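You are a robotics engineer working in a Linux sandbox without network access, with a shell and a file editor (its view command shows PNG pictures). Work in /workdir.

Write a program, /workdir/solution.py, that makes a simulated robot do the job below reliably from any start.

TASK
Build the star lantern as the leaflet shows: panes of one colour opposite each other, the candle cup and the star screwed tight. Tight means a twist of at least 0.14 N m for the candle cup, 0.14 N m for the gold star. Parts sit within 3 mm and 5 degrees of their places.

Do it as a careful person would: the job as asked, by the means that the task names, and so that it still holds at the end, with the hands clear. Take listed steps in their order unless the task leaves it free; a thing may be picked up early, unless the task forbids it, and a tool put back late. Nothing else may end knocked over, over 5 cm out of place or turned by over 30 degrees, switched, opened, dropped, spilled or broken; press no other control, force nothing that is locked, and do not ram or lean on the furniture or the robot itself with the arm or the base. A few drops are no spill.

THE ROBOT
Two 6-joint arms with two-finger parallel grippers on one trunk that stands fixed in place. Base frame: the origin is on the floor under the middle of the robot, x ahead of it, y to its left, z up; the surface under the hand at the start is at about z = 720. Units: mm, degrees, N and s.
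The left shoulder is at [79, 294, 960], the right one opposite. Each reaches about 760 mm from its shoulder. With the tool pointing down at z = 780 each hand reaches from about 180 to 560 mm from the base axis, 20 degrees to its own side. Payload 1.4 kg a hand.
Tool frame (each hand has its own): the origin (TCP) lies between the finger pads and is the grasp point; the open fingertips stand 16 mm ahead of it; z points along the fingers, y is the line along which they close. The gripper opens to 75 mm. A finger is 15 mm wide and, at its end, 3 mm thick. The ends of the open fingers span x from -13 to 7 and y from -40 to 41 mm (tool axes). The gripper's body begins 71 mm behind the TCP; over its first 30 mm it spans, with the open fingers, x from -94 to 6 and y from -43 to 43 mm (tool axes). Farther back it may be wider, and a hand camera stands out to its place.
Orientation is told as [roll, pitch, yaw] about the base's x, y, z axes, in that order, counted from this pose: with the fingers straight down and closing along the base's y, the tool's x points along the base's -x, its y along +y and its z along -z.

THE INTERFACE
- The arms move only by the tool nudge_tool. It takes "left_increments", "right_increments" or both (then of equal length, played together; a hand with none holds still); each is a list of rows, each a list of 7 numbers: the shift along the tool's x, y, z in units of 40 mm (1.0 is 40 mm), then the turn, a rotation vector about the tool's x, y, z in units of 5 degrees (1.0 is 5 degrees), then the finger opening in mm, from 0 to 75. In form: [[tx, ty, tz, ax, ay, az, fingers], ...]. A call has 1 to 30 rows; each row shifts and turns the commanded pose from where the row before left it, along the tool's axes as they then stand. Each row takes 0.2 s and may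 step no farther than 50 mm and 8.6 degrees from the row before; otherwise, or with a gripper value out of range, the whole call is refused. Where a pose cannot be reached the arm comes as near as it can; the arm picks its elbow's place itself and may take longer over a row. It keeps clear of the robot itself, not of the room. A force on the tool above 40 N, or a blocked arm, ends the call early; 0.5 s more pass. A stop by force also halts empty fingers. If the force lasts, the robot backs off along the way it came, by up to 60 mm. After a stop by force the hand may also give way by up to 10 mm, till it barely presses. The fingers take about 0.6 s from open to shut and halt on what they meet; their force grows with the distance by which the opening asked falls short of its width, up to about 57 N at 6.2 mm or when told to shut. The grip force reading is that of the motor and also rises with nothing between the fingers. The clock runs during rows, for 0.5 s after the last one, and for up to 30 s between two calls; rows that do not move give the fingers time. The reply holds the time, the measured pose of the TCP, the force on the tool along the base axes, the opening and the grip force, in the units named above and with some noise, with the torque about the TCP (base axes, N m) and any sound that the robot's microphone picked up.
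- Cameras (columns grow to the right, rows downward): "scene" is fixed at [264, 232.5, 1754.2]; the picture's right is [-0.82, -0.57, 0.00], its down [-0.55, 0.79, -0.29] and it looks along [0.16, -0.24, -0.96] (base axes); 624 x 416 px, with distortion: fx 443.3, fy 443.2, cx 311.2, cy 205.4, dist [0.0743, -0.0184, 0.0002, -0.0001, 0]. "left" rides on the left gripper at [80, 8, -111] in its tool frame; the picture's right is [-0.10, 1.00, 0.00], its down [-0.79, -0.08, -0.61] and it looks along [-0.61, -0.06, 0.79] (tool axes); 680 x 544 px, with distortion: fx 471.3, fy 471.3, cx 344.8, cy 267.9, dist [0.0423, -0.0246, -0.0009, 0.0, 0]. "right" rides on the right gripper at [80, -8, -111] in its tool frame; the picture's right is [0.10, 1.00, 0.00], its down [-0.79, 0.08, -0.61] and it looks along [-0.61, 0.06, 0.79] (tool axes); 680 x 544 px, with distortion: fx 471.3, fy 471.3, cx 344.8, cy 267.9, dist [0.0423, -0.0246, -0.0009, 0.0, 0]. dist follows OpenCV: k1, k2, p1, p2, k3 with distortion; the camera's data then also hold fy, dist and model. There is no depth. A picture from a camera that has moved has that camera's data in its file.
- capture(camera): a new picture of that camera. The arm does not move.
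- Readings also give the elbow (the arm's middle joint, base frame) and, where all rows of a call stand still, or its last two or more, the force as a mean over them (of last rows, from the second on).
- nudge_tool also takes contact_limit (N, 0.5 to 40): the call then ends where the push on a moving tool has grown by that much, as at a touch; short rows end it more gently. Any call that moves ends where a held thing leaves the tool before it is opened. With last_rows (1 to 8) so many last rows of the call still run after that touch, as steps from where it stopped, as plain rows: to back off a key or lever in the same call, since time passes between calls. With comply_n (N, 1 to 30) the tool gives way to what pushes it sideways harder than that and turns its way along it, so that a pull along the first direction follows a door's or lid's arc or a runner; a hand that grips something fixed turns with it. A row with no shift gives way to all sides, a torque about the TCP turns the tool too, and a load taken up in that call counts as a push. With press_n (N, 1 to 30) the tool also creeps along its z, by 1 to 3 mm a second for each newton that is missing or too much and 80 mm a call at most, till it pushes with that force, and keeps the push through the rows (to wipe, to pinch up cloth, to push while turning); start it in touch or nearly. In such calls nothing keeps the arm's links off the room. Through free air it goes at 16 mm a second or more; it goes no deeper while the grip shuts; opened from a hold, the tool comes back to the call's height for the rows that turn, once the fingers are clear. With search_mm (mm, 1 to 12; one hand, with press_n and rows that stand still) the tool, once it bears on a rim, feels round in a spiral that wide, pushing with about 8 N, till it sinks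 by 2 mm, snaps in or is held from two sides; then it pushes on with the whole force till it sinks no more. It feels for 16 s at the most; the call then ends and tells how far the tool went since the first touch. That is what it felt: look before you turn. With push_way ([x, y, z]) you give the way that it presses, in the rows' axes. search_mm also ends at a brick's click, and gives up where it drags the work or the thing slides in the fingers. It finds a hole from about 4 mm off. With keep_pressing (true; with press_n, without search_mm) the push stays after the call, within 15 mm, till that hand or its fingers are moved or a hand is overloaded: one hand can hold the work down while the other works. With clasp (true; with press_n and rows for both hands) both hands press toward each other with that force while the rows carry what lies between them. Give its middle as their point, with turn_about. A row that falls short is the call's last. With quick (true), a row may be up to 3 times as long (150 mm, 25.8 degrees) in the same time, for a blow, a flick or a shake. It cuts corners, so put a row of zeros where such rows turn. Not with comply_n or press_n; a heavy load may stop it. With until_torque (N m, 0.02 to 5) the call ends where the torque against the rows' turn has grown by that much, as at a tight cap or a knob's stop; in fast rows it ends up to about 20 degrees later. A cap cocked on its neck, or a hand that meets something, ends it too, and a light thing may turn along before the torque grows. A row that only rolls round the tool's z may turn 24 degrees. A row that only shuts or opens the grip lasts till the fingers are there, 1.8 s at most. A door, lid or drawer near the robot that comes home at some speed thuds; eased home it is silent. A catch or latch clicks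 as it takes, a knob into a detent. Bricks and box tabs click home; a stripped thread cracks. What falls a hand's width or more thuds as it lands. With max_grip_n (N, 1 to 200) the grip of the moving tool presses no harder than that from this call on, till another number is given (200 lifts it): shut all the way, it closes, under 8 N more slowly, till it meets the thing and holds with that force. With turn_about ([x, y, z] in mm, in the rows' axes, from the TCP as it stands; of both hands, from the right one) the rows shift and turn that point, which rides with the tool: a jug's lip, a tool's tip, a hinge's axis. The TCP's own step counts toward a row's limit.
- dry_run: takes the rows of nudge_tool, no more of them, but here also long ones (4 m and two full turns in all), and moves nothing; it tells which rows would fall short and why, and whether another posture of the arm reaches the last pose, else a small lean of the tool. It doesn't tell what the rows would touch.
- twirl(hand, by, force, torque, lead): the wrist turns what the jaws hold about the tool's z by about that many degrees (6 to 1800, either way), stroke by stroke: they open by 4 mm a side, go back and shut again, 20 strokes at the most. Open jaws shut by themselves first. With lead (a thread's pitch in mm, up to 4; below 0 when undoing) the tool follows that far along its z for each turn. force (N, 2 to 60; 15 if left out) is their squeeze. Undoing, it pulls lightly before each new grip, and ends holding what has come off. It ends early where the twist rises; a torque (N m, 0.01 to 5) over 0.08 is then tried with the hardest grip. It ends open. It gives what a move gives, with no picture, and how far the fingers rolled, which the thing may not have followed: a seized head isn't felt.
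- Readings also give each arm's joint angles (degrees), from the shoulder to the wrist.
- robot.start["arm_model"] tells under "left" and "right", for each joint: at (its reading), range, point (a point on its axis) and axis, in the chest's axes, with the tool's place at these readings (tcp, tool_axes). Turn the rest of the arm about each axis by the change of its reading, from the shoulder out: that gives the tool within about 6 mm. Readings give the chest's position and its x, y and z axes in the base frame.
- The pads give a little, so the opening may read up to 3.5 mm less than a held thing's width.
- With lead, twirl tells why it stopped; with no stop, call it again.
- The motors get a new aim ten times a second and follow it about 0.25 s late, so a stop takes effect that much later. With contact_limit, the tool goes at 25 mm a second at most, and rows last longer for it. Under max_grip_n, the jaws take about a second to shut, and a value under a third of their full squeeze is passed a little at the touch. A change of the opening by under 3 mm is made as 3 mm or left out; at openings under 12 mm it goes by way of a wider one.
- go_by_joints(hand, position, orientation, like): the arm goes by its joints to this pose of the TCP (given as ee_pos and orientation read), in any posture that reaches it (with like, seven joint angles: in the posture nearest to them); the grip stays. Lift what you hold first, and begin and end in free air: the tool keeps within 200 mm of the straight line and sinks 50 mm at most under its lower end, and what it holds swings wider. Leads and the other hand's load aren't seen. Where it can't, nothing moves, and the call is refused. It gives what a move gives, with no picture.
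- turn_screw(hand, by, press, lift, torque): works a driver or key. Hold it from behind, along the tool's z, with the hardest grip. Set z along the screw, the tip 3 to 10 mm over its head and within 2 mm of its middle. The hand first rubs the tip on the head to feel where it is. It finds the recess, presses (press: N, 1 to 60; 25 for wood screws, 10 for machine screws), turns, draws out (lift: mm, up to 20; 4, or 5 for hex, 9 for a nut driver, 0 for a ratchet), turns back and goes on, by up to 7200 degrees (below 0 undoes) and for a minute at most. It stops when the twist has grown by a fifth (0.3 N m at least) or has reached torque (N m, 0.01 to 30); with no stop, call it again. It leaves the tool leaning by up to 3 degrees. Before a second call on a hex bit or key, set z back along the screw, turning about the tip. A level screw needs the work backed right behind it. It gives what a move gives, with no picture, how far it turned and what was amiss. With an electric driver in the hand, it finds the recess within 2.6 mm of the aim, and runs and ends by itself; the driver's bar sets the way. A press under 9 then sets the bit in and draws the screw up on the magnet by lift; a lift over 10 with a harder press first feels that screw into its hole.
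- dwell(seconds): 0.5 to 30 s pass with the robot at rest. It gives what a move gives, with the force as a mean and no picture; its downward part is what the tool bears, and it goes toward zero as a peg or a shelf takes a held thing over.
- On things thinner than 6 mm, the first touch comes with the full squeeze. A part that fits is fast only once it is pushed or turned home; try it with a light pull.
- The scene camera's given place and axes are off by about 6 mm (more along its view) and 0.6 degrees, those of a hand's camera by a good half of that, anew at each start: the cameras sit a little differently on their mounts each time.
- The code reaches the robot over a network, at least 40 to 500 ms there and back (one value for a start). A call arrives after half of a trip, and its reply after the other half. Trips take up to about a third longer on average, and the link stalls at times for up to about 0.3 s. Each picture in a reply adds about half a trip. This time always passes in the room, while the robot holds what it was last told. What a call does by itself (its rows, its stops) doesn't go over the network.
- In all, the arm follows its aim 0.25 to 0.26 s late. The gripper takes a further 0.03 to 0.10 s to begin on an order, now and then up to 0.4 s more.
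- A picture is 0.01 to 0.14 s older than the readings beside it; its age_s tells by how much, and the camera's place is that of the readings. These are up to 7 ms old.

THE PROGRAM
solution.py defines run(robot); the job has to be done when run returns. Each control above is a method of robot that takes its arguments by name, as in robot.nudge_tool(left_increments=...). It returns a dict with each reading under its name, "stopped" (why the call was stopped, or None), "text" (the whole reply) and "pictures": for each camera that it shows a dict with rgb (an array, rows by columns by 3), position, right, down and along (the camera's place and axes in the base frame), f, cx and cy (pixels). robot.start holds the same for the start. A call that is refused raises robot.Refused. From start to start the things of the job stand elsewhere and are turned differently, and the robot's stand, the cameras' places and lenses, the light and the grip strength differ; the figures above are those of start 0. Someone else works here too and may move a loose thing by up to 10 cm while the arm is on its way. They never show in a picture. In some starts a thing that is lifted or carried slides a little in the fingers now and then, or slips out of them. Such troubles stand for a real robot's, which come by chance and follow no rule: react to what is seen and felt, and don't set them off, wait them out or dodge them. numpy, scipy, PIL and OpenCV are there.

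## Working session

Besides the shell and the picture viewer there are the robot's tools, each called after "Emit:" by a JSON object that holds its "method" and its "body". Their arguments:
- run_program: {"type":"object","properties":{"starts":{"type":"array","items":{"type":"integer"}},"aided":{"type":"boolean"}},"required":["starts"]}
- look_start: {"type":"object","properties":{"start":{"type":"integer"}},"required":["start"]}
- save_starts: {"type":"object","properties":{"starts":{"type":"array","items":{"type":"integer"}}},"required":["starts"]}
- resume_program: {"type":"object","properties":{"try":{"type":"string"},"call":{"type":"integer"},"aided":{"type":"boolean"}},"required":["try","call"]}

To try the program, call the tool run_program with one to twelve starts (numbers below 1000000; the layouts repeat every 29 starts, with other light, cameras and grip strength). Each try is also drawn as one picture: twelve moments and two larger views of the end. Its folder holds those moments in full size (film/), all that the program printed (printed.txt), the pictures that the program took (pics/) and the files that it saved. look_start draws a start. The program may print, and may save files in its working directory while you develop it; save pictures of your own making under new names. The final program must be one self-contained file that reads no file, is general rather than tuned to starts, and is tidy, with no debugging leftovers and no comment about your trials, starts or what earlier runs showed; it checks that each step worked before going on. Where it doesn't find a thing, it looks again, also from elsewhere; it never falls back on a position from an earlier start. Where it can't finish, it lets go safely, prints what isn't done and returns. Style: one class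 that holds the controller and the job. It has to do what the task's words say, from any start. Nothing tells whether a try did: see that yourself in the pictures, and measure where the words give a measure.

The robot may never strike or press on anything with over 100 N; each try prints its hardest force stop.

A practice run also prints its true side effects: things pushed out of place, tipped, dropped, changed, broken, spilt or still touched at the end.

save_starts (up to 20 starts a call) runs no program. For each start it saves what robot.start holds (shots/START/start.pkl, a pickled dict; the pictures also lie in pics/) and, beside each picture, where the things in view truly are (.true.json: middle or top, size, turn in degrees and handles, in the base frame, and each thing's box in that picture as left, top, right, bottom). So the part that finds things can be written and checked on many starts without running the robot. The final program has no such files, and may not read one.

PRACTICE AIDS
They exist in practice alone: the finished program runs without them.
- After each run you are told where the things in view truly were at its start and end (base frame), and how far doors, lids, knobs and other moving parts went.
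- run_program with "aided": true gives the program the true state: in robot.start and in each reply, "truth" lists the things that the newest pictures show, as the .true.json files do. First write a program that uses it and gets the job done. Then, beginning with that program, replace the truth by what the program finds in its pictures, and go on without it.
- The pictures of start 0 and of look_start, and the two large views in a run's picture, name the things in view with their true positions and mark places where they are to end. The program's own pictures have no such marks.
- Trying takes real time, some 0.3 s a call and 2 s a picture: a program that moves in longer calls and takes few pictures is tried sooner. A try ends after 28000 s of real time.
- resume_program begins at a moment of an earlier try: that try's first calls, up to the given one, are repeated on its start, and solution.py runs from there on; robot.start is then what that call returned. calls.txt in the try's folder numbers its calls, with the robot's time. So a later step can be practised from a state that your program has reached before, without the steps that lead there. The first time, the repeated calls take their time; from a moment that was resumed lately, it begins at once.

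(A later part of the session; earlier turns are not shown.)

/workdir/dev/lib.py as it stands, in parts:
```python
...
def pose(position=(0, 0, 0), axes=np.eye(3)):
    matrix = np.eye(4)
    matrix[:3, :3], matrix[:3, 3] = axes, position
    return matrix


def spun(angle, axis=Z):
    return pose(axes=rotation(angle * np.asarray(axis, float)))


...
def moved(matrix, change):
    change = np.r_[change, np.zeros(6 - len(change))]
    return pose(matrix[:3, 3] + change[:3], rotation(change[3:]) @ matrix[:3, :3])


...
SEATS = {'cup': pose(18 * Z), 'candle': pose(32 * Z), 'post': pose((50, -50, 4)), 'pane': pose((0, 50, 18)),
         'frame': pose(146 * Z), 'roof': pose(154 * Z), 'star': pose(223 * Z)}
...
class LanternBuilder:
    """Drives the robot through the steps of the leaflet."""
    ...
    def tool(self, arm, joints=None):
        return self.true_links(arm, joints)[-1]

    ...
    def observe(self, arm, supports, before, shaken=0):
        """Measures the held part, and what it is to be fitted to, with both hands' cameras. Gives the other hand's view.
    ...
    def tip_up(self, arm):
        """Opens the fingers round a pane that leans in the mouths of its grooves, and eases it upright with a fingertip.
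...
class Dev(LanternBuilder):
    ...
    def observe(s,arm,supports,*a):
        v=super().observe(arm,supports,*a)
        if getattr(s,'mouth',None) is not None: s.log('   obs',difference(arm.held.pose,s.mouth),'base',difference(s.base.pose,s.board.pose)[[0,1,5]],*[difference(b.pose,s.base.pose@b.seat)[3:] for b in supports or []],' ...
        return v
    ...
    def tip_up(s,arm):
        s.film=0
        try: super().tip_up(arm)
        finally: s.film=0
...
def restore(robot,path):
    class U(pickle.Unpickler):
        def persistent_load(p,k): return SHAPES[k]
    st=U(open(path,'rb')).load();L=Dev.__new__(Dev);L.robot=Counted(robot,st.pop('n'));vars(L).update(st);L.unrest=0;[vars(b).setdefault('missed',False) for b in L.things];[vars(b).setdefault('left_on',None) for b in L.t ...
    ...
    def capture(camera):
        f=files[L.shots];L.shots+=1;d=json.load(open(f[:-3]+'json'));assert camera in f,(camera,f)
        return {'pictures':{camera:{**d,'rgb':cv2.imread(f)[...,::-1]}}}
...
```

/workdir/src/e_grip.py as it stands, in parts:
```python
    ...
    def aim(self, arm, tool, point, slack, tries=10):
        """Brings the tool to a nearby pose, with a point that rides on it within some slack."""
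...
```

```bash
cd /workdir; cat src/b_arm.py; cat dev/devrun.py
```

```text
    # ---------------------------------------------------------------- where the arms truly are

    def loads(self, arm, joints):
        """The hand's weight on each joint, scaled to about one."""
        frames = self.links(arm, joints)
        middle = frames[4] @ (-35, 0, -110, 1)
        levers = [np.cross(frames[n, ..., :3, axis], (middle - frames[n, ..., 3])[..., :3])[..., 2] / -scale
                  for n, axis, scale in ((0, 1, 450), (1, 1, 300), (2, 1, 120), (3, 0, 70), (3, 2, 12))]
        return np.stack([0 * levers[0]] + levers, -1)

    def skew(self, arm, joints):
        """By how much the joints truly stand off their readings, as far as the pictures have shown."""
        load = self.loads(arm, joints)
        _, offset, sag, play, free = arm.errors.reshape(5, 6)
        return offset + sag * load + play * np.tanh(5 * load) + free

    @staticmethod
    def stand(arm):
        return moved(pose(arm.foot), arm.errors[:6]) @ pose(-arm.foot)

    def true_links(self, arm, joints=None):
        joints = arm.joints if joints is None else joints
        return self.stand(arm) @ self.links(arm, joints + self.skew(arm, joints))

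    def tool(self, arm, joints=None):
        return self.true_links(arm, joints)[-1]

    def reach(self, arm, tools):
        """The joint readings at which the true tool has these poses; NaN where it cannot."""
        true = self.backward(arm, inverse(self.stand(arm)) @ tools)
        joints, near = true.copy(), ((true > LOWEST - 8) & (true < HIGHEST + 8)).all(-1)
        joints[near] -= self.skew(arm, true[near] - self.skew(arm, true[near]))
        return np.where(((joints > LOWEST) & (joints < HIGHEST)).all(-1, keepdims=True), joints, np.nan)

    def error_map(self, arm, point):
        """How each of the arm's errors shifts and turns a point that rides on the tool."""
        jacobian, load = self.jacobian(arm, arm.joints, point), self.loads(arm, arm.joints)
        stand = np.eye(6)
        stand[:3, 3:] = np.radians(np.cross(np.eye(3), point - arm.foot)).T
        return np.c_[stand, jacobian, jacobian * load, jacobian * np.tanh(5 * load), jacobian]

    def learn(self, arm, view):
        """Takes a hand camera's fitted pose into the estimate of its arm's errors."""
        gain = arm.doubt @ self.error_map(arm, view.guess[:3, 3]).T @ np.linalg.inv(view.spread)
        arm.errors = arm.errors + gain @ difference(view.pose, view.guess)
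        kept = np.linalg.inv(np.linalg.inv(view.spread) + np.linalg.inv(9 * view.doubt))
        arm.doubt = arm.doubt - gain @ (view.spread - kept) @ gain.T
        self.carry_along(arm)

    def carry_along(self, arm):
        if arm.held:
            arm.held.pose = self.tool(arm) @ arm.grasp

    def read(self, reply):
        """Takes over the readings of a reply. The tool's pose refines the coarser joint readings.

        A link trails its motor by its backlash, but a brisk step throws it ahead.
        """
        self.reply = reply
        for arm in self.arms:
            read = np.array(reply[arm.name + '_joint angles'])[[0, 1, 3, 4, 5, 6]]
            joints = (read - (0, 0, 90, 90, 90, 0)) * (-arm.side, 1, 1, 1, arm.side, arm.side)
            axes = Rotation.from_euler('xyz', reply[arm.name + '_orientation'], degrees=True).as_matrix() @ DOWN
            tool, scale = pose(reply[arm.name + '_ee_pos'], axes), np.array([3, 3, 3, 1, 1, 1.0])
            jacobian = self.jacobian(arm, joints, tool[:3, 3]) / scale[:, None]
            miss = difference(tool, self.forward(arm, joints)) / scale
            joints = joints + np.linalg.solve(jacobian.T @ jacobian + np.eye(6), jacobian.T @ miss)
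            step, arm.motors = joints - arm.motors, joints
            joints = np.where(np.abs(step) > THROW, joints + np.sign(step) * BACKLASH,
                              np.clip(arm.joints, joints - BACKLASH, joints + BACKLASH))
            fade = np.r_[np.ones(24), np.exp(-np.abs(joints - arm.joints) / 8)]
            arm.errors = arm.errors * fade
            arm.doubt = arm.doubt * np.outer(fade, fade) + np.diag((1 - fade ** 2) * ARM_DOUBT ** 2)
            arm.joints, arm.width = joints, reply[arm.name + '_gripper_width']
            self.carry_along(arm)

    # ---------------------------------------------------------------- moving against joint friction

    def band(self, arm, joints):
        """How far each joint's aim has to lie off the middle of its friction band to keep it moving."""
        return arm.wear * (FRICTION + LOAD_FRICTION * np.abs(self.loads(arm, joints)))

    def resting(self, arm, joints):
        """The aim that keeps joints in the middle of their friction band, under the weight of the hand and its part."""
        aim = joints - SAG * self.loads(arm, joints)
        if arm.held:
            middle = placed(self.forward(arm, joints) @ arm.grasp, arm.held.shape.middle * Z)
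            aim = aim + self.lean(arm, joints, HANDLING[arm.held.kind].weight * Z, middle)
        return aim

    def anchor(self, arm):
        """Gives the arm an absolute aim where it stands, as the sum of many steps does not stay true."""
        for rise in (0, 2):
            arm.aimed = np.clip(self.resting(arm, arm.joints) - (0, rise, 0, 0, 0, 0), LOWEST, HIGHEST)
            tool = self.forward(arm, arm.aimed)
            angles = Rotation.from_matrix(tool[:3, :3] @ DOWN).as_euler('xyz', degrees=True)
            try:
                self.read(self.robot.go_by_joints(hand=arm.name, position=tool[:3, 3].tolist(), orientation=angles.tolist()))
                arm.adrift = False
                return
            except self.robot.Refused:
                continue
        arm.aimed, arm.adrift = arm.joints, True

    def play(self, arm, aims, **options):
        """Sends joint aims, one a row. Tells whether they all ran."""
        rows = []
        for aim in aims:
            for count in range(1, 9):
                tools = self.forward(arm, np.linspace(arm.aimed, aim, count + 1))
                steps = np.array([difference(step, np.eye(4)) for step in inverse(tools[:-1]) @ tools[1:]])
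                if (np.linalg.norm(steps.reshape(-1, 2, 3), axis=2) < (49, 8.4)).all():
                    break
            rows += [[*(step[:3] / 40).tolist(), *(step[3:] / 5).tolist(), float(arm.opening)] for step in steps]
            arm.aimed = aim
        for chunk in np.array_split(rows, -(-len(rows) // 30)):
            self.read(self.robot.nudge_tool(**{arm.name + '_increments': chunk.tolist()}, max_grip_n=arm.squeeze, **options))
            if self.reply['stopped']:
                arm.stop = self.reply['stopped']
                self.anchor(arm)
                return False
        return True

    def lean(self, arm, joints, force, point):
        """How far the aims must lie beyond the joints for a point on the tool to bear on something with a force."""
        return np.degrees(self.jacobian(arm, joints, point)[:3].T @ force) / STIFFNESS

    def follow(self, arm, path, speed=1.0, learn=True, push=None, **options):
        """Runs along a joint path, with each joint's aim ahead of it by its friction, or keeping up a push."""
        path = np.array(path)
        tools, turns = self.forward(arm, path), np.diff(path, axis=0)
        lengths = np.maximum(np.linalg.norm(np.diff(tools[:, :3, 3], axis=0), axis=1) / 28, np.abs(turns).max(1) / 5)
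        marks = np.r_[0, np.cumsum(lengths + 1e-6)]
        share = np.linspace(0, 1, int(1.4 * marks[-1] / speed) + 3)
        share = marks[-1] * share ** 2 * (3 - 2 * share)
        postures = np.array([np.interp(share, marks, column) for column in path.T]).T
        ways, steps = np.zeros(6), np.diff(postures, axis=0)
        aims = []
        for posture, step in zip(postures[1:], steps):
            ways = np.where(np.abs(step) > 0.15 / len(steps), np.sign(step), ways)
            lean = self.lean(arm, posture, *push) if push else 0
            aims.append(self.resting(arm, posture) + ways * self.band(arm, posture) + lean)
        done = self.play(arm, aims + [aims[-1], aims[-1] if push else self.resting(arm, path[-1])], **options)
        if done and learn:
            short = (path[-1] - arm.joints) * ways * (np.abs(steps[-3:].sum(0)) > 0.4) / self.band(arm, path[-1])
            arm.wear = np.clip(arm.wear + np.clip(0.15 * short, -0.05, 0.05), 0.6, 1.6)
        return done

    def trim(self, arm, goal, point, weights, tries=10):
        """Taps single joints with short pulses until the weighted miss of a point on the tool is below one."""
        choices = np.array(list(itertools.product((0, 1), repeat=6)), float)[1:]
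        jacobian = weights @ self.jacobian(arm, goal, point)
        effect, band = (jacobian ** 2).sum(0), self.band(arm, goal)
        for attempt in range(tries):
            miss = jacobian @ (goal - arm.joints)
            if miss @ miss < 1 + 0.2 * max(attempt - 3, 0):
                return True
            used = jacobian * choices[:, None]
            normal = used.transpose(0, 2, 1) @ used + np.diag(0.1 * effect + 1e-3)
            steps = np.linalg.solve(normal, (miss @ used)[..., None])[..., 0]
            scatter = choices * band * 0.1 + 0.3 * np.abs(steps)
            step = steps[(((miss - steps @ jacobian.T) ** 2).sum(1) + scatter ** 2 @ effect).argmin()]
            ways, before = np.sign(step), arm.joints
            side = (ways > 0).astype(int), np.arange(6)
            pulse = self.resting(arm, before) + ways * arm.kick[side] * band + 1.2 * step
            if not self.play(arm, [pulse, pulse, self.resting(arm, before + step)]):
                return False
            gone = (arm.joints - before) * ways
            change = 0.5 * (np.abs(step) - gone) / band + 0.07 * (gone < 0.04)
            arm.kick[side] += np.abs(ways) * np.clip(change, -0.25, 0.25)
            arm.kick = np.clip(arm.kick, 0.5, 2.2)
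        return np.linalg.norm(jacobian @ (goal - arm.joints)) < 1

    def relax(self, arm):
        """Lets the arm rest where it stands, without pushing."""
        self.play(arm, [self.resting(arm, arm.joints)] * 2)

    def fingers(self, arm, opening, squeeze=None):
        """Sets the opening, or shuts the fingers with a given force."""
        arm.opening, arm.squeeze = min(opening, 75), squeeze or arm.squeeze
        self.play(arm, [arm.aimed] * (3 if opening == 0 else 1))


exec(open('/workdir/dev/dv.py').read())
KIND={'short candle':'candle','grooved post':'post','red pane':'pane','green pane':'pane','top frame':'frame','tin roof':'roof','candle cup':'cup','gold star':'star','lantern base':'base'}
class Counted:
    def __init__(s,robot,n=0): s.r=robot;s.n=n;s.start=robot.start;s.Refused=robot.Refused;s.truth={};s.log=None
    def __getattr__(s,k):
        f=getattr(s.r,k)
        def g(**kw):
            try: r=f(**kw)
            except s.Refused as e:
                if s.log: s.log('REFUSED',k,str(e)[:300])
                raise
            s.n+=1
            if isinstance(r,dict):
                if r.get('stopped') and s.log: s.log('STOP',k,r['stopped'])
                if 'truth' in r: s.last_truth=r['truth']
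                t=r.get('text','')
                if s.log and r.get('sound'): s.log('SOUND',r.get('sound'))
            return r
        return g
class Dev(LanternBuilder):
    loud=1
    def log(s,*a):
        if s.loud:
          with open('log.txt','a') as f: print(f'[{s.robot.n} {s.reply.get("time",0):.0f}s]',*[np.round(x,2) if isinstance(x,(float,np.floating,np.ndarray)) else x for x in a],file=f)
    def say(s,*a):
        s.log(*a);print(*[np.round(x,2) if isinstance(x,(float,np.floating,np.ndarray)) else x for x in a])
    def follow(s,arm,path,*a,**k):
        r=super().follow(arm,path,*a,**k);d=arm.joints-np.array(path)[-1]
        if r and (np.abs(d)>2).any(): s.log('SHORT',arm.name,d,'goal',np.array(path)[-1],s.reply['text'].split('\n')[0][:250])
        return r
    def play(s,arm,aims,**k):
        if s.reply.get('time',0)>getattr(s,'limit',1e9): raise TimeoutError('time limit')
        a0,q0,n=arm.aimed,arm.joints,s.robot.n;r=super().play(arm,aims,**k)
        if not getattr(s,'offline',0):
            with open('plays.pkl','ab') as f: pickle.dump(dict(n=n,arm=arm.name,a0=a0,q0=q0,aims=np.array(aims),q1=arm.joints,raw=s.reply[arm.name+'_joint angles'],ok=r,held=arm.held and arm.held.kind,tag=getattr(s,'tag',None),F=s.reply[arm.name+'_wrist_force'],T=s.reply[arm.name+'_wrist_torque'],w=arm.width,t=s.reply['time'],text=s.reply['text'].split('\ntime')[0][:300] if not s.reply['text'].startswith('time') else '',rest=s.resting(arm,q0)-q0,kick=arm.kick.copy()),f)
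        return r
    def report(s,w): s.log('REPORT',w);print(s.robot.n,w)
    def plan(s,parts,seat):
        t=time.process_time();P=super().plan(parts,seat);z=P.grip[:3,2]
        s.log('PLAN',P.part.kind,P.arm.name,P.score,'grip',P.grip[:3,3],'tilt %.0f'%np.degrees(np.arccos(-z[2])),'via' if P.place is not None else 'berth h%.0f lean%.0f'%(P.berth[2,3],np.degrees(np.arccos(P.berth[2,2]))),'cpu %.0f'%(time.process_time()-t));return P
    def plan_ahead(s,part):
        t=time.process_time();P=super().plan_ahead(part);s.log('AHEAD',P and (P.arm.name,round(P.score,1),(P.place-s.base.pose)[:2,3].round()),'cpu %.0f'%(time.process_time()-t));return P
    def find(s,view,part,near=None):
        r=super().find(view,part,near);s.log('  find',part.kind,view.name,r,getattr(part,'merit',0),'true',s.true(part));return r
    def over_mouth(s,arm,mouth,gap):
        s.mouth=mouth;s.log('  line',gap,difference(arm.held.pose,mouth));return super().over_mouth(arm,mouth,gap)
    def swing(s,arm,*a):
        n=s.robot.n;super().swing(arm,*a);s.off(arm,s.mouth,f'SWUNG{s.robot.n-n}')
    def swing_in(s,arm,*a):
        r=super().swing_in(arm,*a);s.off(arm,s.mouth,f'IN {r}');return r
    def in_grooves(s,arm,posts):
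        r=super().in_grooves(arm,posts);s.log('GROOVED',r,[round(float(b.score),2) for b in posts]);return r
    def lower(s,arm,berth):
        r=super().lower(arm,berth);s.off(arm,berth,f'LOWERED {r}');return r
    def watch(s,arm,point,*a,**k):
        t=time.process_time();r=super().watch(arm,point,*a,**k);c=s.tool(arm)@arm.mount
        s.log('  watch',arm.name,r,c[:3,3]-point,'head' if k.get('heading') is not None else '','cpu %.1f'%(time.process_time()-t));return r
    def face_grooves(s,views,post):
        p=post.pose;super().face_grooves(views,post)
        if abs(difference(p,post.pose)).max()>1: s.log('GROOVES',difference(post.pose,p))
    def sits(s,part,seat,supports,views):
        r=super().sits(part,seat,supports,views);s.log('  sits',r,part.score,part.marks,[(round(float(b.score),2),b.marks) for b in supports]);return r
    def observe(s,arm,supports,*a):
        v=super().observe(arm,supports,*a)
        if getattr(s,'mouth',None) is not None: s.log('   obs',difference(arm.held.pose,s.mouth),'base',difference(s.base.pose,s.board.pose)[[0,1,5]],*[difference(b.pose,s.base.pose@b.seat)[3:] for b in supports or []],'sc',[(round(float(b.score),2),b.marks) for b in [s.base,*(supports or [])]])
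        return v
    def slide(s,arm,goal,*a,**k):
        r=super().slide(arm,goal,*a,**k)
        if getattr(s,'film',0):
            s.log('  slid',difference(s.tool(arm),goal),'F',np.array(s.reply[arm.name+'_wrist_force']),'w',arm.width);s.look(s.other(arm))
        return r
    def tip_up(s,arm):
        s.film=0
        try: super().tip_up(arm)
        finally: s.film=0
    def check_slid(s,arm,pane,mouth):
        try: super().check_slid(arm,pane,mouth)
        finally: s.log('SLID',pane.score,pane.firm)
    def let_go(s,arm):
        if getattr(s,'mouth',None) is not None: s.off(arm,s.mouth,'LETGO')
        s.mouth=None;super().let_go(arm)
    def check_seat(s,arm,part,seat,supports):
        try: super().check_seat(arm,part,seat,supports)
        finally: s.log('SEAT',part.kind,part.score,None if part.pose is None else difference(part.pose,s.base.pose@seat))
    def take(s,arm,part,grip):
        super().take(arm,part,grip);s.log('TOOK',part.kind,arm.width,s.reply[arm.name+'_grip_force'])
        if getattr(s,'weigh',0) and part.kind in ('frame','roof','pane'):
            s.slide(arm,lifted(s.tool(arm),25));s.anchor(arm);q=arm.joints;a=s.resting(arm,q);b=s.band(arm,q)*(0,0,0,1,0,0);e=[]
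            for w in (1,-1):
                s.play(arm,[*np.linspace(arm.aimed,a+w*2.2*b,8)[1:],a+w*2.2*b]);e.append((arm.aimed-a-(arm.joints-q))[3])
            s.relax(arm);per=s.lean(arm,q,Z,placed(part.pose,part.shape.middle*Z))[3];s.log('WEIGH',part.kind,HANDLING[part.kind].weight+np.mean(e)/per,'per',per,'half',(e[0]-e[1])/2,b[3])
    def job(s,start=0,stop=99,skip=()):
        for k,(name,step) in enumerate(s.steps(),-1):
            if start<=k<stop and k not in skip:
                if k>=0: s.check(f'step{k}')
                s.log('STEP',k,name,'cpu %.0f'%time.process_time(),'MB',__import__('resource').getrusage(0).ru_maxrss//1024)
                try:
                    if not s.persist(step): s.say('FAILED',k,name);return
                except Exception as e:
                    import traceback;s.log('CRASH',traceback.format_exc()[-1200:]);s.say('CRASH',k,repr(e)[:80]);return
        s.check(f'step{min(stop,k+1)}');s.say('done',s.robot.n,'calls',s.reply['time'],'s cpu %.0f'%time.process_time())
    def keep(s,view,bodies=None):
        os.makedirs('v',exist_ok=True)
        bodies=s.known() if bodies is None else bodies
        pts=[s.project(view,placed(b.pose,m[0])) for b,m in zip(bodies,s.outlines(view,bodies,[],3))]
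        pickle.dump((view.shot,view.name,np.concatenate(pts).astype(np.float32),s.project(view,np.array(getattr(s,'focus',None) if getattr(s,'focus',None) is not None else s.base.pose[:3,3]))),open(f'v/{view.n:04d}.pkl','wb'))
    def snap(s,name):
        s.check(f'{s.robot.n:04d}',True);v=super().snap(name);v.n=s.robot.n;v.shot=s.robot.shots=vars(s.robot).get('shots',-1)+1;return v
    def look(s,arm,unsure=()):
        t=time.process_time();p=s.tool(arm)@arm.mount;v=super().look(arm,unsure)
        s.log('look',arm.name,'sure' if v.sure else 'fair' if v.fair else 'UNSURE',v.score,v.marks,'chg',difference(v.pose,p),'cpu %.1f'%(time.process_time()-t));s.keep(v);return v
    def measure(s,views,b,loose=()):
        p=b.guess;super().measure(views,b,loose);s.focus=placed(b.pose,b.shape.middle*Z)
        s.log('  measure',b.kind,b.score,b.marks,'chg',difference(b.pose,p),'vague',s.vagueness(b),'true',s.true(b))
        for v in views: s.keep(v)
    def see_grasp(s,arm):
        p=arm.grasp;v=super().see_grasp(arm);b=arm.held;s.focus=s.tool(arm)[:3,3];s.log('  grasp',b.score,b.marks,'chg',difference(arm.grasp,p),'w',arm.width);s.keep(v,[b]);return v
    def trim(s,arm,goal,point,weights,tries=10):
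        n=s.robot.n;j=s.jacobian(arm,goal,point);m=j@(goal-arm.joints);s.tag='trim';r=super().trim(arm,goal,point,weights,tries);s.tag=None
        s.log('  trim',r,s.robot.n-n,m,'->',j@(goal-arm.joints));return r
    def off(s,arm,seat,tag=''):
        s.log('  off',tag,difference(arm.held.pose,seat),'F',np.array(s.reply[arm.name+'_wrist_force']),'aim-q',arm.aimed-s.resting(arm,arm.joints),'w',arm.width)
    def true(s,part):
        """truth of the nearest thing of that kind in the newest picture: centre relative to the base, tilt, yaw"""
        th=getattr(s.robot,'last_truth',None) if 'last_truth' in vars(s.robot) else None
        if not th or part.pose is None: return None
        if isinstance(th,dict): th=th.get('things',th)
        c=[t for t in th if KIND.get(t['name'])==part.kind]
        if not c or getattr(s,'B',None) is None: return None
        mine=pose(s.B)@inverse(s.board.pose)@part.pose
        t=min(c,key=lambda t:np.linalg.norm(np.array(t['centre'])-mine[:3,3]-part.shape.middle*mine[:3,2]))
        return str(np.round(np.array(t['centre'])-placed(mine,(0,0,t['size'][2]/2)),1))+f" t{t.get('tilt')} y{t.get('yaw')}"
    def check(s,name,quiet=False):
        if getattr(s,'offline',0): return
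        os.makedirs('ck',exist_ok=True)
        st={k:v for k,v in vars(s).items() if k!='robot'};st['reply']={k:v for k,v in s.reply.items() if k!='pictures'};st['n']=s.robot.n;st['shots']=vars(s.robot).get('shots',-1)+1
        class P(pickle.Pickler):
            def persistent_id(p,o):
                for k,v in SHAPES.items():
                    if o is v: return k
        with open(f'ck/{name}.pkl','wb') as f: P(f).dump(st)
        if not quiet: s.log('CHECKPOINT',name,s.robot.n)
def restore(robot,path):
    class U(pickle.Unpickler):
        def persistent_load(p,k): return SHAPES[k]
    st=U(open(path,'rb')).load();L=Dev.__new__(Dev);L.robot=Counted(robot,st.pop('n'));vars(L).update(st);L.unrest=0;[vars(b).setdefault('missed',False) for b in L.things];[vars(b).setdefault('left_on',None) for b in L.things];[vars(b).setdefault('gap',4*(b.kind in THREADED and b.seat is None)) for b in L.things];[vars(a).setdefault(k,v) for a in L.arms for k,v in dict(adrift=False,bias=np.zeros(6),motors=a.joints).items()];[vars(a).update(wear=np.ones(6),kick=np.tile([1.4,1.15,1.15,1.1,1.2,1.15],(2,1))) for a in L.arms if not hasattr(a,'wear')];L.robot.log=L.log;return L
def begin(robot):
    L=Dev(Counted(robot));L.robot.log=L.log
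    p=[t['centre'] for t in robot.start.get('truth',[]) if t['name']=='grooved post']
    if p: p=min(p,key=lambda c:c[1]);L.B=np.array([p[0]+130,p[1]-200,729])
    return L
def pics_of(run):
    import glob
    return [f for f in sorted(glob.glob(run+'/pics/*.png'),key=lambda f:int(os.path.basename(f).split('_')[0])) if not os.path.basename(f).startswith('000_')]
def replay(run,n):
    """the state just before the capture that is call n, with a robot that hands out the run's pictures from there on"""
    import json
    files=pics_of(run)
    def capture(camera):
        f=files[L.shots];L.shots+=1;d=json.load(open(f[:-3]+'json'));assert camera in f,(camera,f)
        return {'pictures':{camera:{**d,'rgb':cv2.imread(f)[...,::-1]}}}
    L=restore(Record(start=None,Refused=KeyError,capture=capture),f'{run}/ck/{n-1:04d}.pkl');L.offline=1
    L.log=lambda *a:print(*[np.round(x,2) if isinstance(x,(float,np.floating,np.ndarray)) else x for x in a]);L.keep=lambda *a,**k:0
    return L

def plays(run):
    out=[]
    with open(run+'/plays.pkl','rb') as f:
        while True:
            try: out.append(pickle.load(f))
            except EOFError: return out
```

```bash
cd /workdir; cat src/e_choose.py; cat src/a_const.py; cat runs/039*/printed.txt | cut -c1-400
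```

```text
    # ---------------------------------------------------------------- choosing grips

    @staticmethod
    def poise(postures):
        """How far postures are from a stretched elbow or a folded wrist. Below a half the joints get unsteady."""
        return np.sin(np.radians(np.minimum(postures[..., 2] + 76.2, 90))) * np.tanh(2.3 * np.cos(np.radians(postures[..., 4])))

    def ease(self, arm, tools, width, rises, bodies, fussy=False):
        """How well the arm can take some tool poses, come and go with open fingers, and rise with shut ones.

        For the finest work it is fussy about its poise.
        """
        stages = [tools @ pose(-back * Z) for back in (20, STAND_OFF, 0)] + [lifted(tools, rise) for rise in rises]
        postures = self.reach(arm, np.array(stages))
        leeway, poise = self.leeway(postures).min(0), np.nan_to_num(self.poise(postures[2:-1]).min(0))
        room = np.where((leeway > 1) & (poise > 0.2), 8.0, 0)
        caution = [1 if body.shape.cloud is None else 0.5 for body in bodies for _ in body.shape.solids] + [1]
        for number, stage in enumerate(postures):
            fine = room > 1
            if fine.any():
                gaps = self.gaps(arm, stage[fine], bodies, width + SPARE * (number < 3)) + 5 * self.unrest
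                room[fine] = np.minimum(room[fine], 1 + ((gaps - 1) * caution).min(1))
        unsteady = 13 * (0.7 - poise) if fussy else 4 * (0.45 - poise)
        merit = 0.5 + np.sqrt(room.clip(0) / 8) + 0.5 * np.sqrt(leeway.clip(0, 20) / 20) - unsteady.clip(0)
        return np.where(room > 1, merit, -np.inf)

    def rate_grips(self, arm, parts, places, rises, wanted=slice(None), turns=None, fussy=False):
        """For each grip, how well it suits one of some parts in one or more places, and which alike turn it needs."""
        way, bodies = HANDLING[parts[0].kind], self.obstacles(arm, parts * (len(parts) == 1), partner=False)
        turns = way.turns if turns is None else turns
        turned = places[..., None, :, :] @ turns
        scores = np.full((*turned.shape[:-2], len(way.grips)), -np.inf)
        scores[..., wanted] = self.ease(arm, turned[..., None, :, :] @ way.grips[wanted], way.width, rises, bodies, fussy)
        scores[turned[..., 2, 2] < -0.9] = -np.inf
        return scores.max(-2), turns[scores.argmax(-2)]

    @staticmethod
    def approaches(part):
        """The ways onto a seat: where the part meets the lantern and where it is let go, in the seat's frame, and a cost.

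        A pane that cannot be held all the way slides the rest. One that cannot be held upright is set in leaning.
        """
        mouth = pose(HANDLING[part.kind].entry * Z)
        ways = [(mouth, np.eye(4), 0)]
        if part.kind == 'pane':
            ways += [(mouth, pose(height * Z), height / 80) for height in (8, 16, 24, 32, 45, 65, 90)]
            ways += [(mouth @ spun(lean, X),) * 2 + (2.5 + abs(lean) / 6,) for lean in (*range(8, 37, 4), -8, -12, -16)]
        return ways

    def ways_to_fit(self, parts, seat, takes):
        """For each arm, how well each grip suits the seat, by the best approach that one of the takes allows, if any."""
        part, best = parts[0], (-np.inf,)
        way, turns = HANDLING[part.kind], np.array(all_round(12)) if part.kind == 'star' else None
        for mouth, berth, cost in self.approaches(part):
            if best[0] < 4.2 - cost:
                depth = mouth[2, 3] - berth[2, 3]
                rises = [*np.arange(0, depth + 1, 40), depth + way.gap, depth + way.hover]
                fits = [self.rate_grips(arm, parts, seat @ berth, rises, turns=turns, fussy=part.kind == 'pane') for arm in self.arms]
                direct = max((take.scores + fits[take.side][0] + way.merits).max() for take in takes)
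                score = max(direct, max(scores.max() for scores, _ in fits) - 99) - cost
                best = max(best, (score, mouth, berth, fits), key=lambda entry: entry[0])
        if best[0] == -np.inf:
            raise Setback(f'the seat of the {part.kind} is out of reach')
        return best[1:]

    def ways_to_take(self, parts):
        """For each part and arm, how well each grip suits. A part that is in a hand has only the grip nearest to its own."""
        way, takes = HANDLING[parts[0].kind], []
        for side, arm in enumerate(self.arms):
            if arm.held:
                apart = inverse(way.turns[:, None] @ way.grips) - arm.grasp
                apart = np.linalg.norm(apart[..., :3, :3], axis=(2, 3)) + np.linalg.norm(apart[..., :3, 3], axis=2) / 100
                return [Record(side=side, part=arm.held, turns=way.turns[apart.argmin(0)],
                               scores=np.where(apart.min(0) == apart.min(), 2.0, -np.inf))]
        for side, part in itertools.product((0, 1), parts):
            scores, turns = self.rate_grips(self.arms[side], [part], part.pose, [self.lift_for(part)])
            outer = np.linalg.norm((part.pose - self.base.pose)[:2, 3]) / 250 - 1 if part.kind == 'post' else 0
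            takes.append(Record(side=side, part=part, scores=scores + outer, turns=turns))
        return takes

    def pair_up(self, takes, puts):
        """The best grip that serves both for taking a part and for putting it somewhere."""
        totals = [take.scores + puts[take.side][0] + HANDLING[take.part.kind].merits for take in takes]
        totals = totals + self.unrest * self.random.normal(size=np.shape(totals))
        number, index = np.unravel_index(np.argmax(totals), np.shape(totals))
        take = takes[number]
        return Record(score=totals[number][index], arm=self.arms[take.side], part=take.part, taken=take.turns[index],
                      grip=HANDLING[take.part.kind].grips[index], turn=puts[take.side][1][index])

    def free_places(self, parts, count):
        """Random batches of poses on the board in which one of some parts may be set down well clear of other things."""
        bodies = [Record(shape=shape(solids=[solid for solid in body.shape.solids if solid[:, 2].max() > 0]), pose=body.pose)
                  for body in self.resting_things(parts * (len(parts) == 1))]
        stances = np.array(self.ways_to_rest(parts[0], self.board.pose[:3, 3], 15, safe=True))
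        cloud, found = np.concatenate([*parts[0].shape.solids, parts[0].shape.cloud[::4]]), np.zeros((0, 4, 4))
        for _ in range(3000):
            places = self.random.choice(stances, 40)
            places[:, :2, 3] += self.random.uniform((-205, -380), (100, 380), (40, 2))
            points = cloud @ places[:, :3, :3].transpose(0, 2, 1) + places[:, None, :3, 3]
            x, y, z = np.moveaxis(placed(inverse(self.board.pose), points), -1, 0)
            within = (((x > -209) & (x < 118) | (z > 8)) & (np.abs(y) < 412) & (x < 130)).all(1)
            points[..., 2] = self.board.pose[2, 3] + 4
            found = np.r_[found, places[within & (self.room(points, np.zeros(len(cloud)), bodies).min(1) > 14)]]
            while len(found) >= count:
                yield found[:count]
                found = found[count:]

    def free_sockets(self, part):
        """The poses in which a part may be stuck into an empty socket of its rack."""
        rack = RACKS.get(part.kind, Record(sockets=[]))
        return [self.board.pose @ socket @ turn for socket in rack.sockets for turn in all_round(rack.turns) if not any(
            np.linalg.norm((body.pose - self.board.pose @ socket)[:2, 3]) < 20 for body in self.resting_things())]

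    def detour(self, parts, takes, fits):
        """Plans to put a part somewhere where it can be gripped anew, in a way that suits its seat."""
        way, best = HANDLING[parts[0].kind], (-np.inf, None)
        wanted = [np.isfinite([fits[side][0]] + [take.scores for take in takes if take.side == side]).any(0) for side in (0, 1)]

        def rated(places):
            return [self.rate_grips(arm, parts, places, [way.lift], mask) for arm, mask in zip(self.arms, wanted)]

        def better(places, cost):
            puts = rated(places)
            there = np.max([puts[take.side][0] + take.scores + way.merits for take in takes], (0, 2))
            onward = np.max([put[0] + fit[0] + way.merits for put, fit in zip(puts, fits)], (0, 2))
            scores = np.minimum(there, np.where(onward > -np.inf, onward, there - 9)) - cost
            return max(best, (scores.max(), places[scores.argmax()]), key=lambda entry: entry[0])

        if not any(np.isfinite(take.scores).any() for take in takes):
            raise Setback(f'no grip reaches the {parts[0].kind}')
        sockets, batch = self.free_sockets(parts[0]), 6000 // (len(way.turns) * np.sum(wanted)) + 1
        best = better(np.array(sockets), 1) if sockets else best
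        for count, places in enumerate(itertools.islice(self.free_places(parts, batch), 80 * bool(way.stances))):
            best = better(places, 0)
            if best[0] > 3.1 - count / 40:
                break
        if best[0] == -np.inf:
            raise Setback(f'there is no place to grip the {parts[0].kind} anew')
        plan = self.pair_up(takes, rated(best[1]))
        plan.score, plan.place = best[0], best[1] @ plan.turn
        return plan

    def plan(self, parts, seat):
        """Chooses a part, an arm and a grip: for the seat or, failing that, for a place where it can be gripped anew."""
        takes = self.ways_to_take(parts)
        mouth, berth, fits = self.ways_to_fit(parts, seat, takes)
        plan = self.pair_up(takes, fits)
        plan.mouth, plan.berth, plan.place = mouth @ plan.turn, berth @ plan.turn, None
        return plan if plan.score > -np.inf else self.detour(parts, takes, fits)

    def plan_ahead(self, part):
        """Plans to move a part now if it will be hard to get at beside the finished lantern. Gives None otherwise."""
        takes, present = self.ways_to_take([part]), self.things
        future = [Record(shape=SHAPES[kind], pose=self.base.pose @ spun(90 * turn) @ SEATS[kind])
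                  for kind, count in (('post', 4), ('pane', 4), ('frame', 1), ('roof', 1)) for turn in range(count)]
        try:
            self.things = [self.board, self.base, *future]
            later = self.ways_to_take([part])
            fits = self.ways_to_fit([part], self.base.pose @ SEATS[part.kind], later)[2]
            if self.pair_up(later, fits).score > 2.4:
                return None
            self.things = present + future
            return self.detour([part], takes, fits)
        except Setback:
            return None
        finally:
            self.things = present


# The arm: each joint's plane of turning and its offset from the joint before, and the tool on the last one.
HINGES = [(0, 1), (2, 0), (2, 0), (2, 0), (1, 2), (0, 1)]
LINKS = np.array([(0, 0, 0), (20, 0, 0), (0, 0, 264), (245, 0, 60), (0, 0, -74), (0, 0, 0)], float)
FLANGE = pose((-44, 0, -166.35), DOWN)
LOWEST, HIGHEST = np.array([-140, -80, -58, -175, -86, -115]), np.array([140, 112, 82, -5, 86, 115])
FRICTION, LOAD_FRICTION = np.array([0.52, 0.05, 0.5, 0.62, 0.72, 0.8]), np.array([0, 1.5, 0.55, 0.5, 0.6, 0])
BACKLASH, THROW = np.array([0.065, 0.02, 0.02, 0.02, 0.03, 0.03]), np.array([0.25, 360, 360, 360, 360, 360])
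SAG = np.array([0, 0.2, 0.15, 0.07, 0.35, 0])
STIFFNESS = np.radians([80e3, 80e3, 80e3, 12e3, 12e3, 12e3])

# How far the true arm may be from its readings: stand, joint offsets, sag under load, play under load, free play.
ARM_DOUBT = np.array([11, 8, 3, 0.2, 0.2, 0.4, 0.8, 0.8, 1.0, 2.2, 2.2, 2.2, 0, 0.5, 0.5, 0.6, 0.5, 0.2,
                      0, 0, 0, 0.3, 0.4, 0.3, 0.15, 0.1, 0.1, 0.2, 0.3, 0.35])

# A finger's outline as its own camera sees it, with y counted from the finger's inner face.
FINGER_OUTLINE = np.array([(9.3, 24.1, -56.5), (8.6, 15.8, -34.5), (8.1, 7.6, -13.7), (8, 5.1, 0.7), (7.8, 3, 13.5),
                           (7.8, 0.2, 12.5), (-2.6, 0.2, 12.7), (-13.9, 0.3, 1.1), (-24.5, 0.8, -11.4),
                           (-41.9, 2.1, -30.7)])
# Its cross sections: z, far edge x, thickness.
FINGER_SECTIONS = np.array([(14, -3, 3), (-14, -27, 8), (-35, -48, 16), (-60, -88, 26), (-70, -88, 27)], float)


def finger_shape(sign):
    cuts = [rectangle(far, 8.5, 0, sign * thickness, z) for z, far, thickness in FINGER_SECTIONS]
    return shape(solids=[np.r_[a, b] for a, b in zip(cuts, cuts[1:])])


def finger_balls():
    """Balls (x, y, z, radius) that fill a finger."""
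    balls = []
    for z in (12.5, 7, 1, -6, -14, -23, -33, -45, -58):
        far, thickness = (np.interp(-z, -FINGER_SECTIONS[:, 0], FINGER_SECTIONS[:, n]) for n in (1, 2))
        radius = thickness / 2
        count = int((8.5 - far) / (thickness + 4)) + 2
        balls += [(x, radius, z, radius) for x in np.linspace(8.5 - radius, far + radius, count)]
    return np.array(balls)


FINGERS = {sign: finger_shape(sign) for sign in (-1, 1)}
FINGER_BALLS = finger_balls()
PALM = shape(solids=[block(-94, 10, -66, 66, -101, -62)])

# Solids and balls of the links, by the frame that they ride on: shoulder, elbow, wrist pitch, tool.
LINK_SHAPES = {
    0: shape(solids=[block(-45, 45, -42, 42, -40, 310)]),
    1: shape(solids=[block(-20, 275, -32, 32, 25, 95)]),
    2: shape(solids=[block(-32, 70, -34, 34, -40, 32), block(30, 102, -30, 30, -104, -40)]),
    4: shape(solids=[block(-94, 10, -45, 45, -101, -61), drum(30, -196, -101) + (-44, 0, 0),
                     block(-20, 100, -10, 10, -132, -118), block(72, 106, -24, 24, -140, -104)]),
}
LINK_BALLS = {
    1: np.array([(x, 0, 60, 46) for x in range(0, 241, 40)], float),
    2: np.array([(0, 0, 0, 48), (40, 0, -20, 42), (55, 0, -74, 39), (80, 0, -74, 39)], float),
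    4: np.array([(x, y, -83, 20) for x in (-76, -53, -31, -9) for y in (-27, 0, 27)]
                + [(-44, 0, z, 32) for z in (-115, -140, -166)] + [(x, 0, -125, 10) for x in (0, 20, 40, 60)]
                + [(88, y, -121, 22) for y in (-6, 6)], float),
}

STAND_OFF = 45
SPARE = 16
start pane [13.0, 0.0, 195.0] t37 y90.0 | post [49.0, -50.0, 82.0] t0 y-92.0 | post [49.0, 50.0, 82.0] t180 y90.0
w14 pane [15.0, 0.0, 195.0] t37 y90.0 | post [51.0, -50.0, 82.0] t1 y-91.0 | post [50.0, 50.0, 82.0] t179 y90.0
w14 pane [17.0, 0.0, 194.0] t38 y90.0 | post [52.0, -50.0, 82.0] t2 y-90.0 | post [52.0, 50.0, 82.0] t178 y90.0
w24 pane [20.0, 0.0, 194.0] t39 y91.0 | post [54.0, -50.0, 83.0] t4 y-90.0 | post [54.0, 50.0, 82.0] t176 y90.0
w24 pane [25.0, 0.0, 197.0] t33 y91.0 | post [54.0, -50.0, 83.0] t4 y-90.0 | post [54.0, 50.0, 83.0] t176 y90.0
w36 pane [28.0, 0.0, 198.0] t31 y90.0 | post [54.0, -50.0, 83.0] t4 y-90.0 | post [54.0, 50.0, 83.0] t176 y90.0
w36 pane [34.0, 0.0, 201.0] t24 y90.0 | post [54.0, -50.0, 83.0] t4 y-90.0 | post [54.0, 50.0, 83.0] t176 y90.0
w48 pane [37.0, 0.0, 201.0] t21 y90.0 | post [54.0, -50.0, 83.0] t4 y-90.0 | post [54.0, 50.0, 83.0] t176 y90.0
w48 pane [42.0, 0.0, 202.0] t16 y90.0 | post [54.0, -50.0, 83.0] t4 y-90.0 | post [54.0, 50.0, 83.0] t176 y90.0
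w51 pane [46.0, 0.0, 202.0] t12 y90.0 | post [54.0, -50.0, 83.0] t4 y-90.0 | post [54.0, 50.0, 83.0] t176 y90.0
w51 pane [50.0, -1.0, 82.0] t0 y90.0 | post [49.0, -50.0, 82.0] t0 y-89.0 | post [50.0, 50.0, 82.0] t180 y90.0
w51 pane [50.0, -1.0, 82.0] t0 y90.0 | post [49.0, -50.0, 82.0] t0 y-89.0 | post [50.0, 50.0, 82.0] t180 y90.0
w51 pane [50.0, -1.0, 82.0] t0 y90.0 | post [49.0, -50.0, 82.0] t0 y-89.0 | post [50.0, 50.0, 82.0] t180 y90.0
```

```bash
cd /workdir; grep -n "def slide" -A16 src/b_plan.py; grep -n "def let_go" -A14 src/e_grip.py; cat > t/tip0.py <<'E'
def truth_line(L):
    th=L.robot.last_truth;th=th.get('things',th) if isinstance(th,dict) else th
    out=[]
    for t in th:
        c=np.array(t['centre'])-L.B
        if abs(c[1])<90 and -40<c[0]<160 and (('post' in t['name'] and c[0]>20) or 'pane' in t['name']): out.append((t['name'][-4:],round(c[1]),f"{t['name'][-2:]} {c.round().astype(int).tolist()} t{t.get('tilt')} y{t.get('yaw')}"))
    return ' | '.join(o[2] for o in sorted(out))
def run(robot):
    t=robot.start['time'];name,ck=('141','0774') if t>1600 else ('121','0660')
    L=restore(robot,f'/workdir/runs/038_start{name}/ck/{ck}.pkl');L.limit=1e9;L.keep=lambda *a,**k:0;L.check=lambda *a,**k:0
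    arm=L.arms[1];seat=spun(-90)@SEATS['pane']
    posts=[post for post in L.posts if np.linalg.norm((post.seat-seat)[:2,3])<60]
    L.observe(arm,posts,None)
    if SHIFT:
        L.aim(arm,moved(L.tool(arm),SHIFT*arm.held.pose[:3,0]),L.tool(arm)[:3,3],np.eye(6),4);L.robot.capture(camera='left')
    print('start',truth_line(L))
    old=L.play
    def play(arm,aims,*a,**k):
        r=old(arm,aims,*a,**k);print('w%.0f n%d'%(arm.width,len(aims)),truth_line(L));return r
    L.play=play
    LanternBuilder.tip_up(L,arm)
    L.robot.capture(camera='left');print('end',truth_line(L))
E
(echo "SHIFT=0"; cat t/tip0.py) > t/tip.py; dev/build.sh t/tip.py
```

```text
144:    def slide(self, arm, goal, speed=0.4, push=None):
145-        """Moves the tool straight to a pose, as far as it can reach."""
146-        path = self.straight(arm, self.tool(arm), goal, 12)
147-        path = [arm.joints, *path[1:][np.isfinite(path[1:]).all(1)]]
148-        done = len(path) > 1 and self.follow(arm, path, speed, False, push)
149-        self.check_hold(arm)
150-        return done
168:    def let_go(self, arm):
169-        """Opens the fingers and draws them away from the part."""
170-        part, arm.held = arm.held, None
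171-        self.relax(arm)
172-        self.fingers(arm, HANDLING[part.kind].width + SPARE)
173-        self.play(arm, [arm.aimed] * 2)
174-        self.slide(arm, self.tool(arm) @ pose(-STAND_OFF * Z))
175-        self.open_wide(arm)
2432 ../solution.py
```

Emit:
{"method": "resume_program", "body": {"try": "038_start141", "call": 774, "aided": true}}

```text
start 141: the program ran to its end; ended at 1732 s after 10 calls; force stops 0; side effects: none; picture: runs/040_start141/film.png
truly, at the start (base frame, mm): short candle middle [461.0, -100.0, 765.0], turned -13.0 degrees; grooved post middle [530.0, 210.0, 807.0], turned -90.0 degrees; grooved post middle [530.0, 270.0, 807.0], turned -90.0 degrees; grooved post middle [530.0, 330.0, 807.0], turned -90.0 degrees; grooved post middle [530.0, 390.0, 807.0], turned -90.0 degrees; red pane middle [540.0, -217.0, 793.0], turned 0.0 degrees; green pane middle [540.0, -269.0, 793.0], turned 0.0 degrees; red pane middle [540.0, -321.0, 793.0], turned 0.0 degrees; green pane middle [540.0, -373.0, 793.0], turned 0.0 degrees; top frame middle [728.0, 319.0, 738.0], turned -101.0 degrees; tin roof middle [692.0, -290.0, 768.0], turned 82.0 degrees; candle cup middle [538.0, 40.0, 744.0], turned 12.0 degrees; gold star middle [476.0, -53.0, 737.0], turned 14.0 degrees
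truly, at the end (base frame, mm): short candle middle [660.0, 11.0, 797.0], turned -12.0 degrees; grooved post middle [610.0, -40.0, 811.0], turned -179.0 degrees; grooved post middle [609.0, 60.0, 811.0], turned 90.0 degrees; grooved post middle [710.0, 60.0, 811.0], turned 90.0 degrees; grooved post middle [710.0, -40.0, 811.0], turned -90.0 degrees; red pane middle [710.0, 9.0, 811.0], turned 90.0 degrees; green pane middle [540.0, -270.0, 793.0], turned 0.0 degrees; red pane middle [540.0, -322.0, 793.0], turned 0.0 degrees; green pane middle [540.0, -374.0, 793.0], turned 0.0 degrees; top frame middle [728.0, 319.0, 738.0], turned -101.0 degrees; tin roof middle [692.0, -290.0, 768.0], turned 82.0 degrees; candle cup middle [659.0, 10.0, 762.0], turned -35.0 degrees; lantern board middle [615.0, 10.0, 734.0], turned -90.0 degrees; lantern base middle [659.0, 10.0, 742.0], turned -90.0 degrees; lantern leaflet middle [919.0, -64.0, 853.0], turned -88.0 degrees
start ne [13, 0, 195] t37 y90.0 | st [49, -50, 82] t0 y-92.0 | st [49, 50, 82] t180 y90.0
w2 n2 ne [13, 0, 195] t37 y90.0 | st [49, -50, 82] t0 y-92.0 | st [49, 50, 82] t180 y90.0
w14 n7 ne [19, 0, 195] t37 y91.0 | st [53, -50, 82] t3 y-91.0 | st [52, 50, 82] t178 y91.0
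w24 n10 ne [24, 0, 196] t35 y90.0 | st [54, -50, 83] t4 y-90.0 | st [54, 50, 83] t176 y90.0
w36 n13 ne [33, 0, 201] t25 y90.0 | st [54, -50, 83] t4 y-90.0 | st [54, 50, 83] t176 y90.0
w48 n13 ne [42, 0, 202] t15 y90.0 | st [54, -50, 83] t4 y-90.0 | st [54, 50, 83] t176 y90.0
w51 n11 ne [50, -1, 82] t0 y90.0 | st [50, -50, 82] t0 y-90.0 | st [50, 50, 82] t180 y90.0
w51 n3 ne [50, -1, 82] t0 y90.0 | st [50, -50, 82] t0 y-90.0 | st [50, 50, 82] t180 y90.0
w51 n7 ne [50, -1, 82] t0 y90.0 | st [50, -50, 82] t0 y-90.0 | st [50, 50, 82] t180 y90.0
end ne [50, -1, 82] t0 y90.0 | st [50, -50, 82] t0 y-90.0 | st [50, 50, 82] t180 y90.0
```

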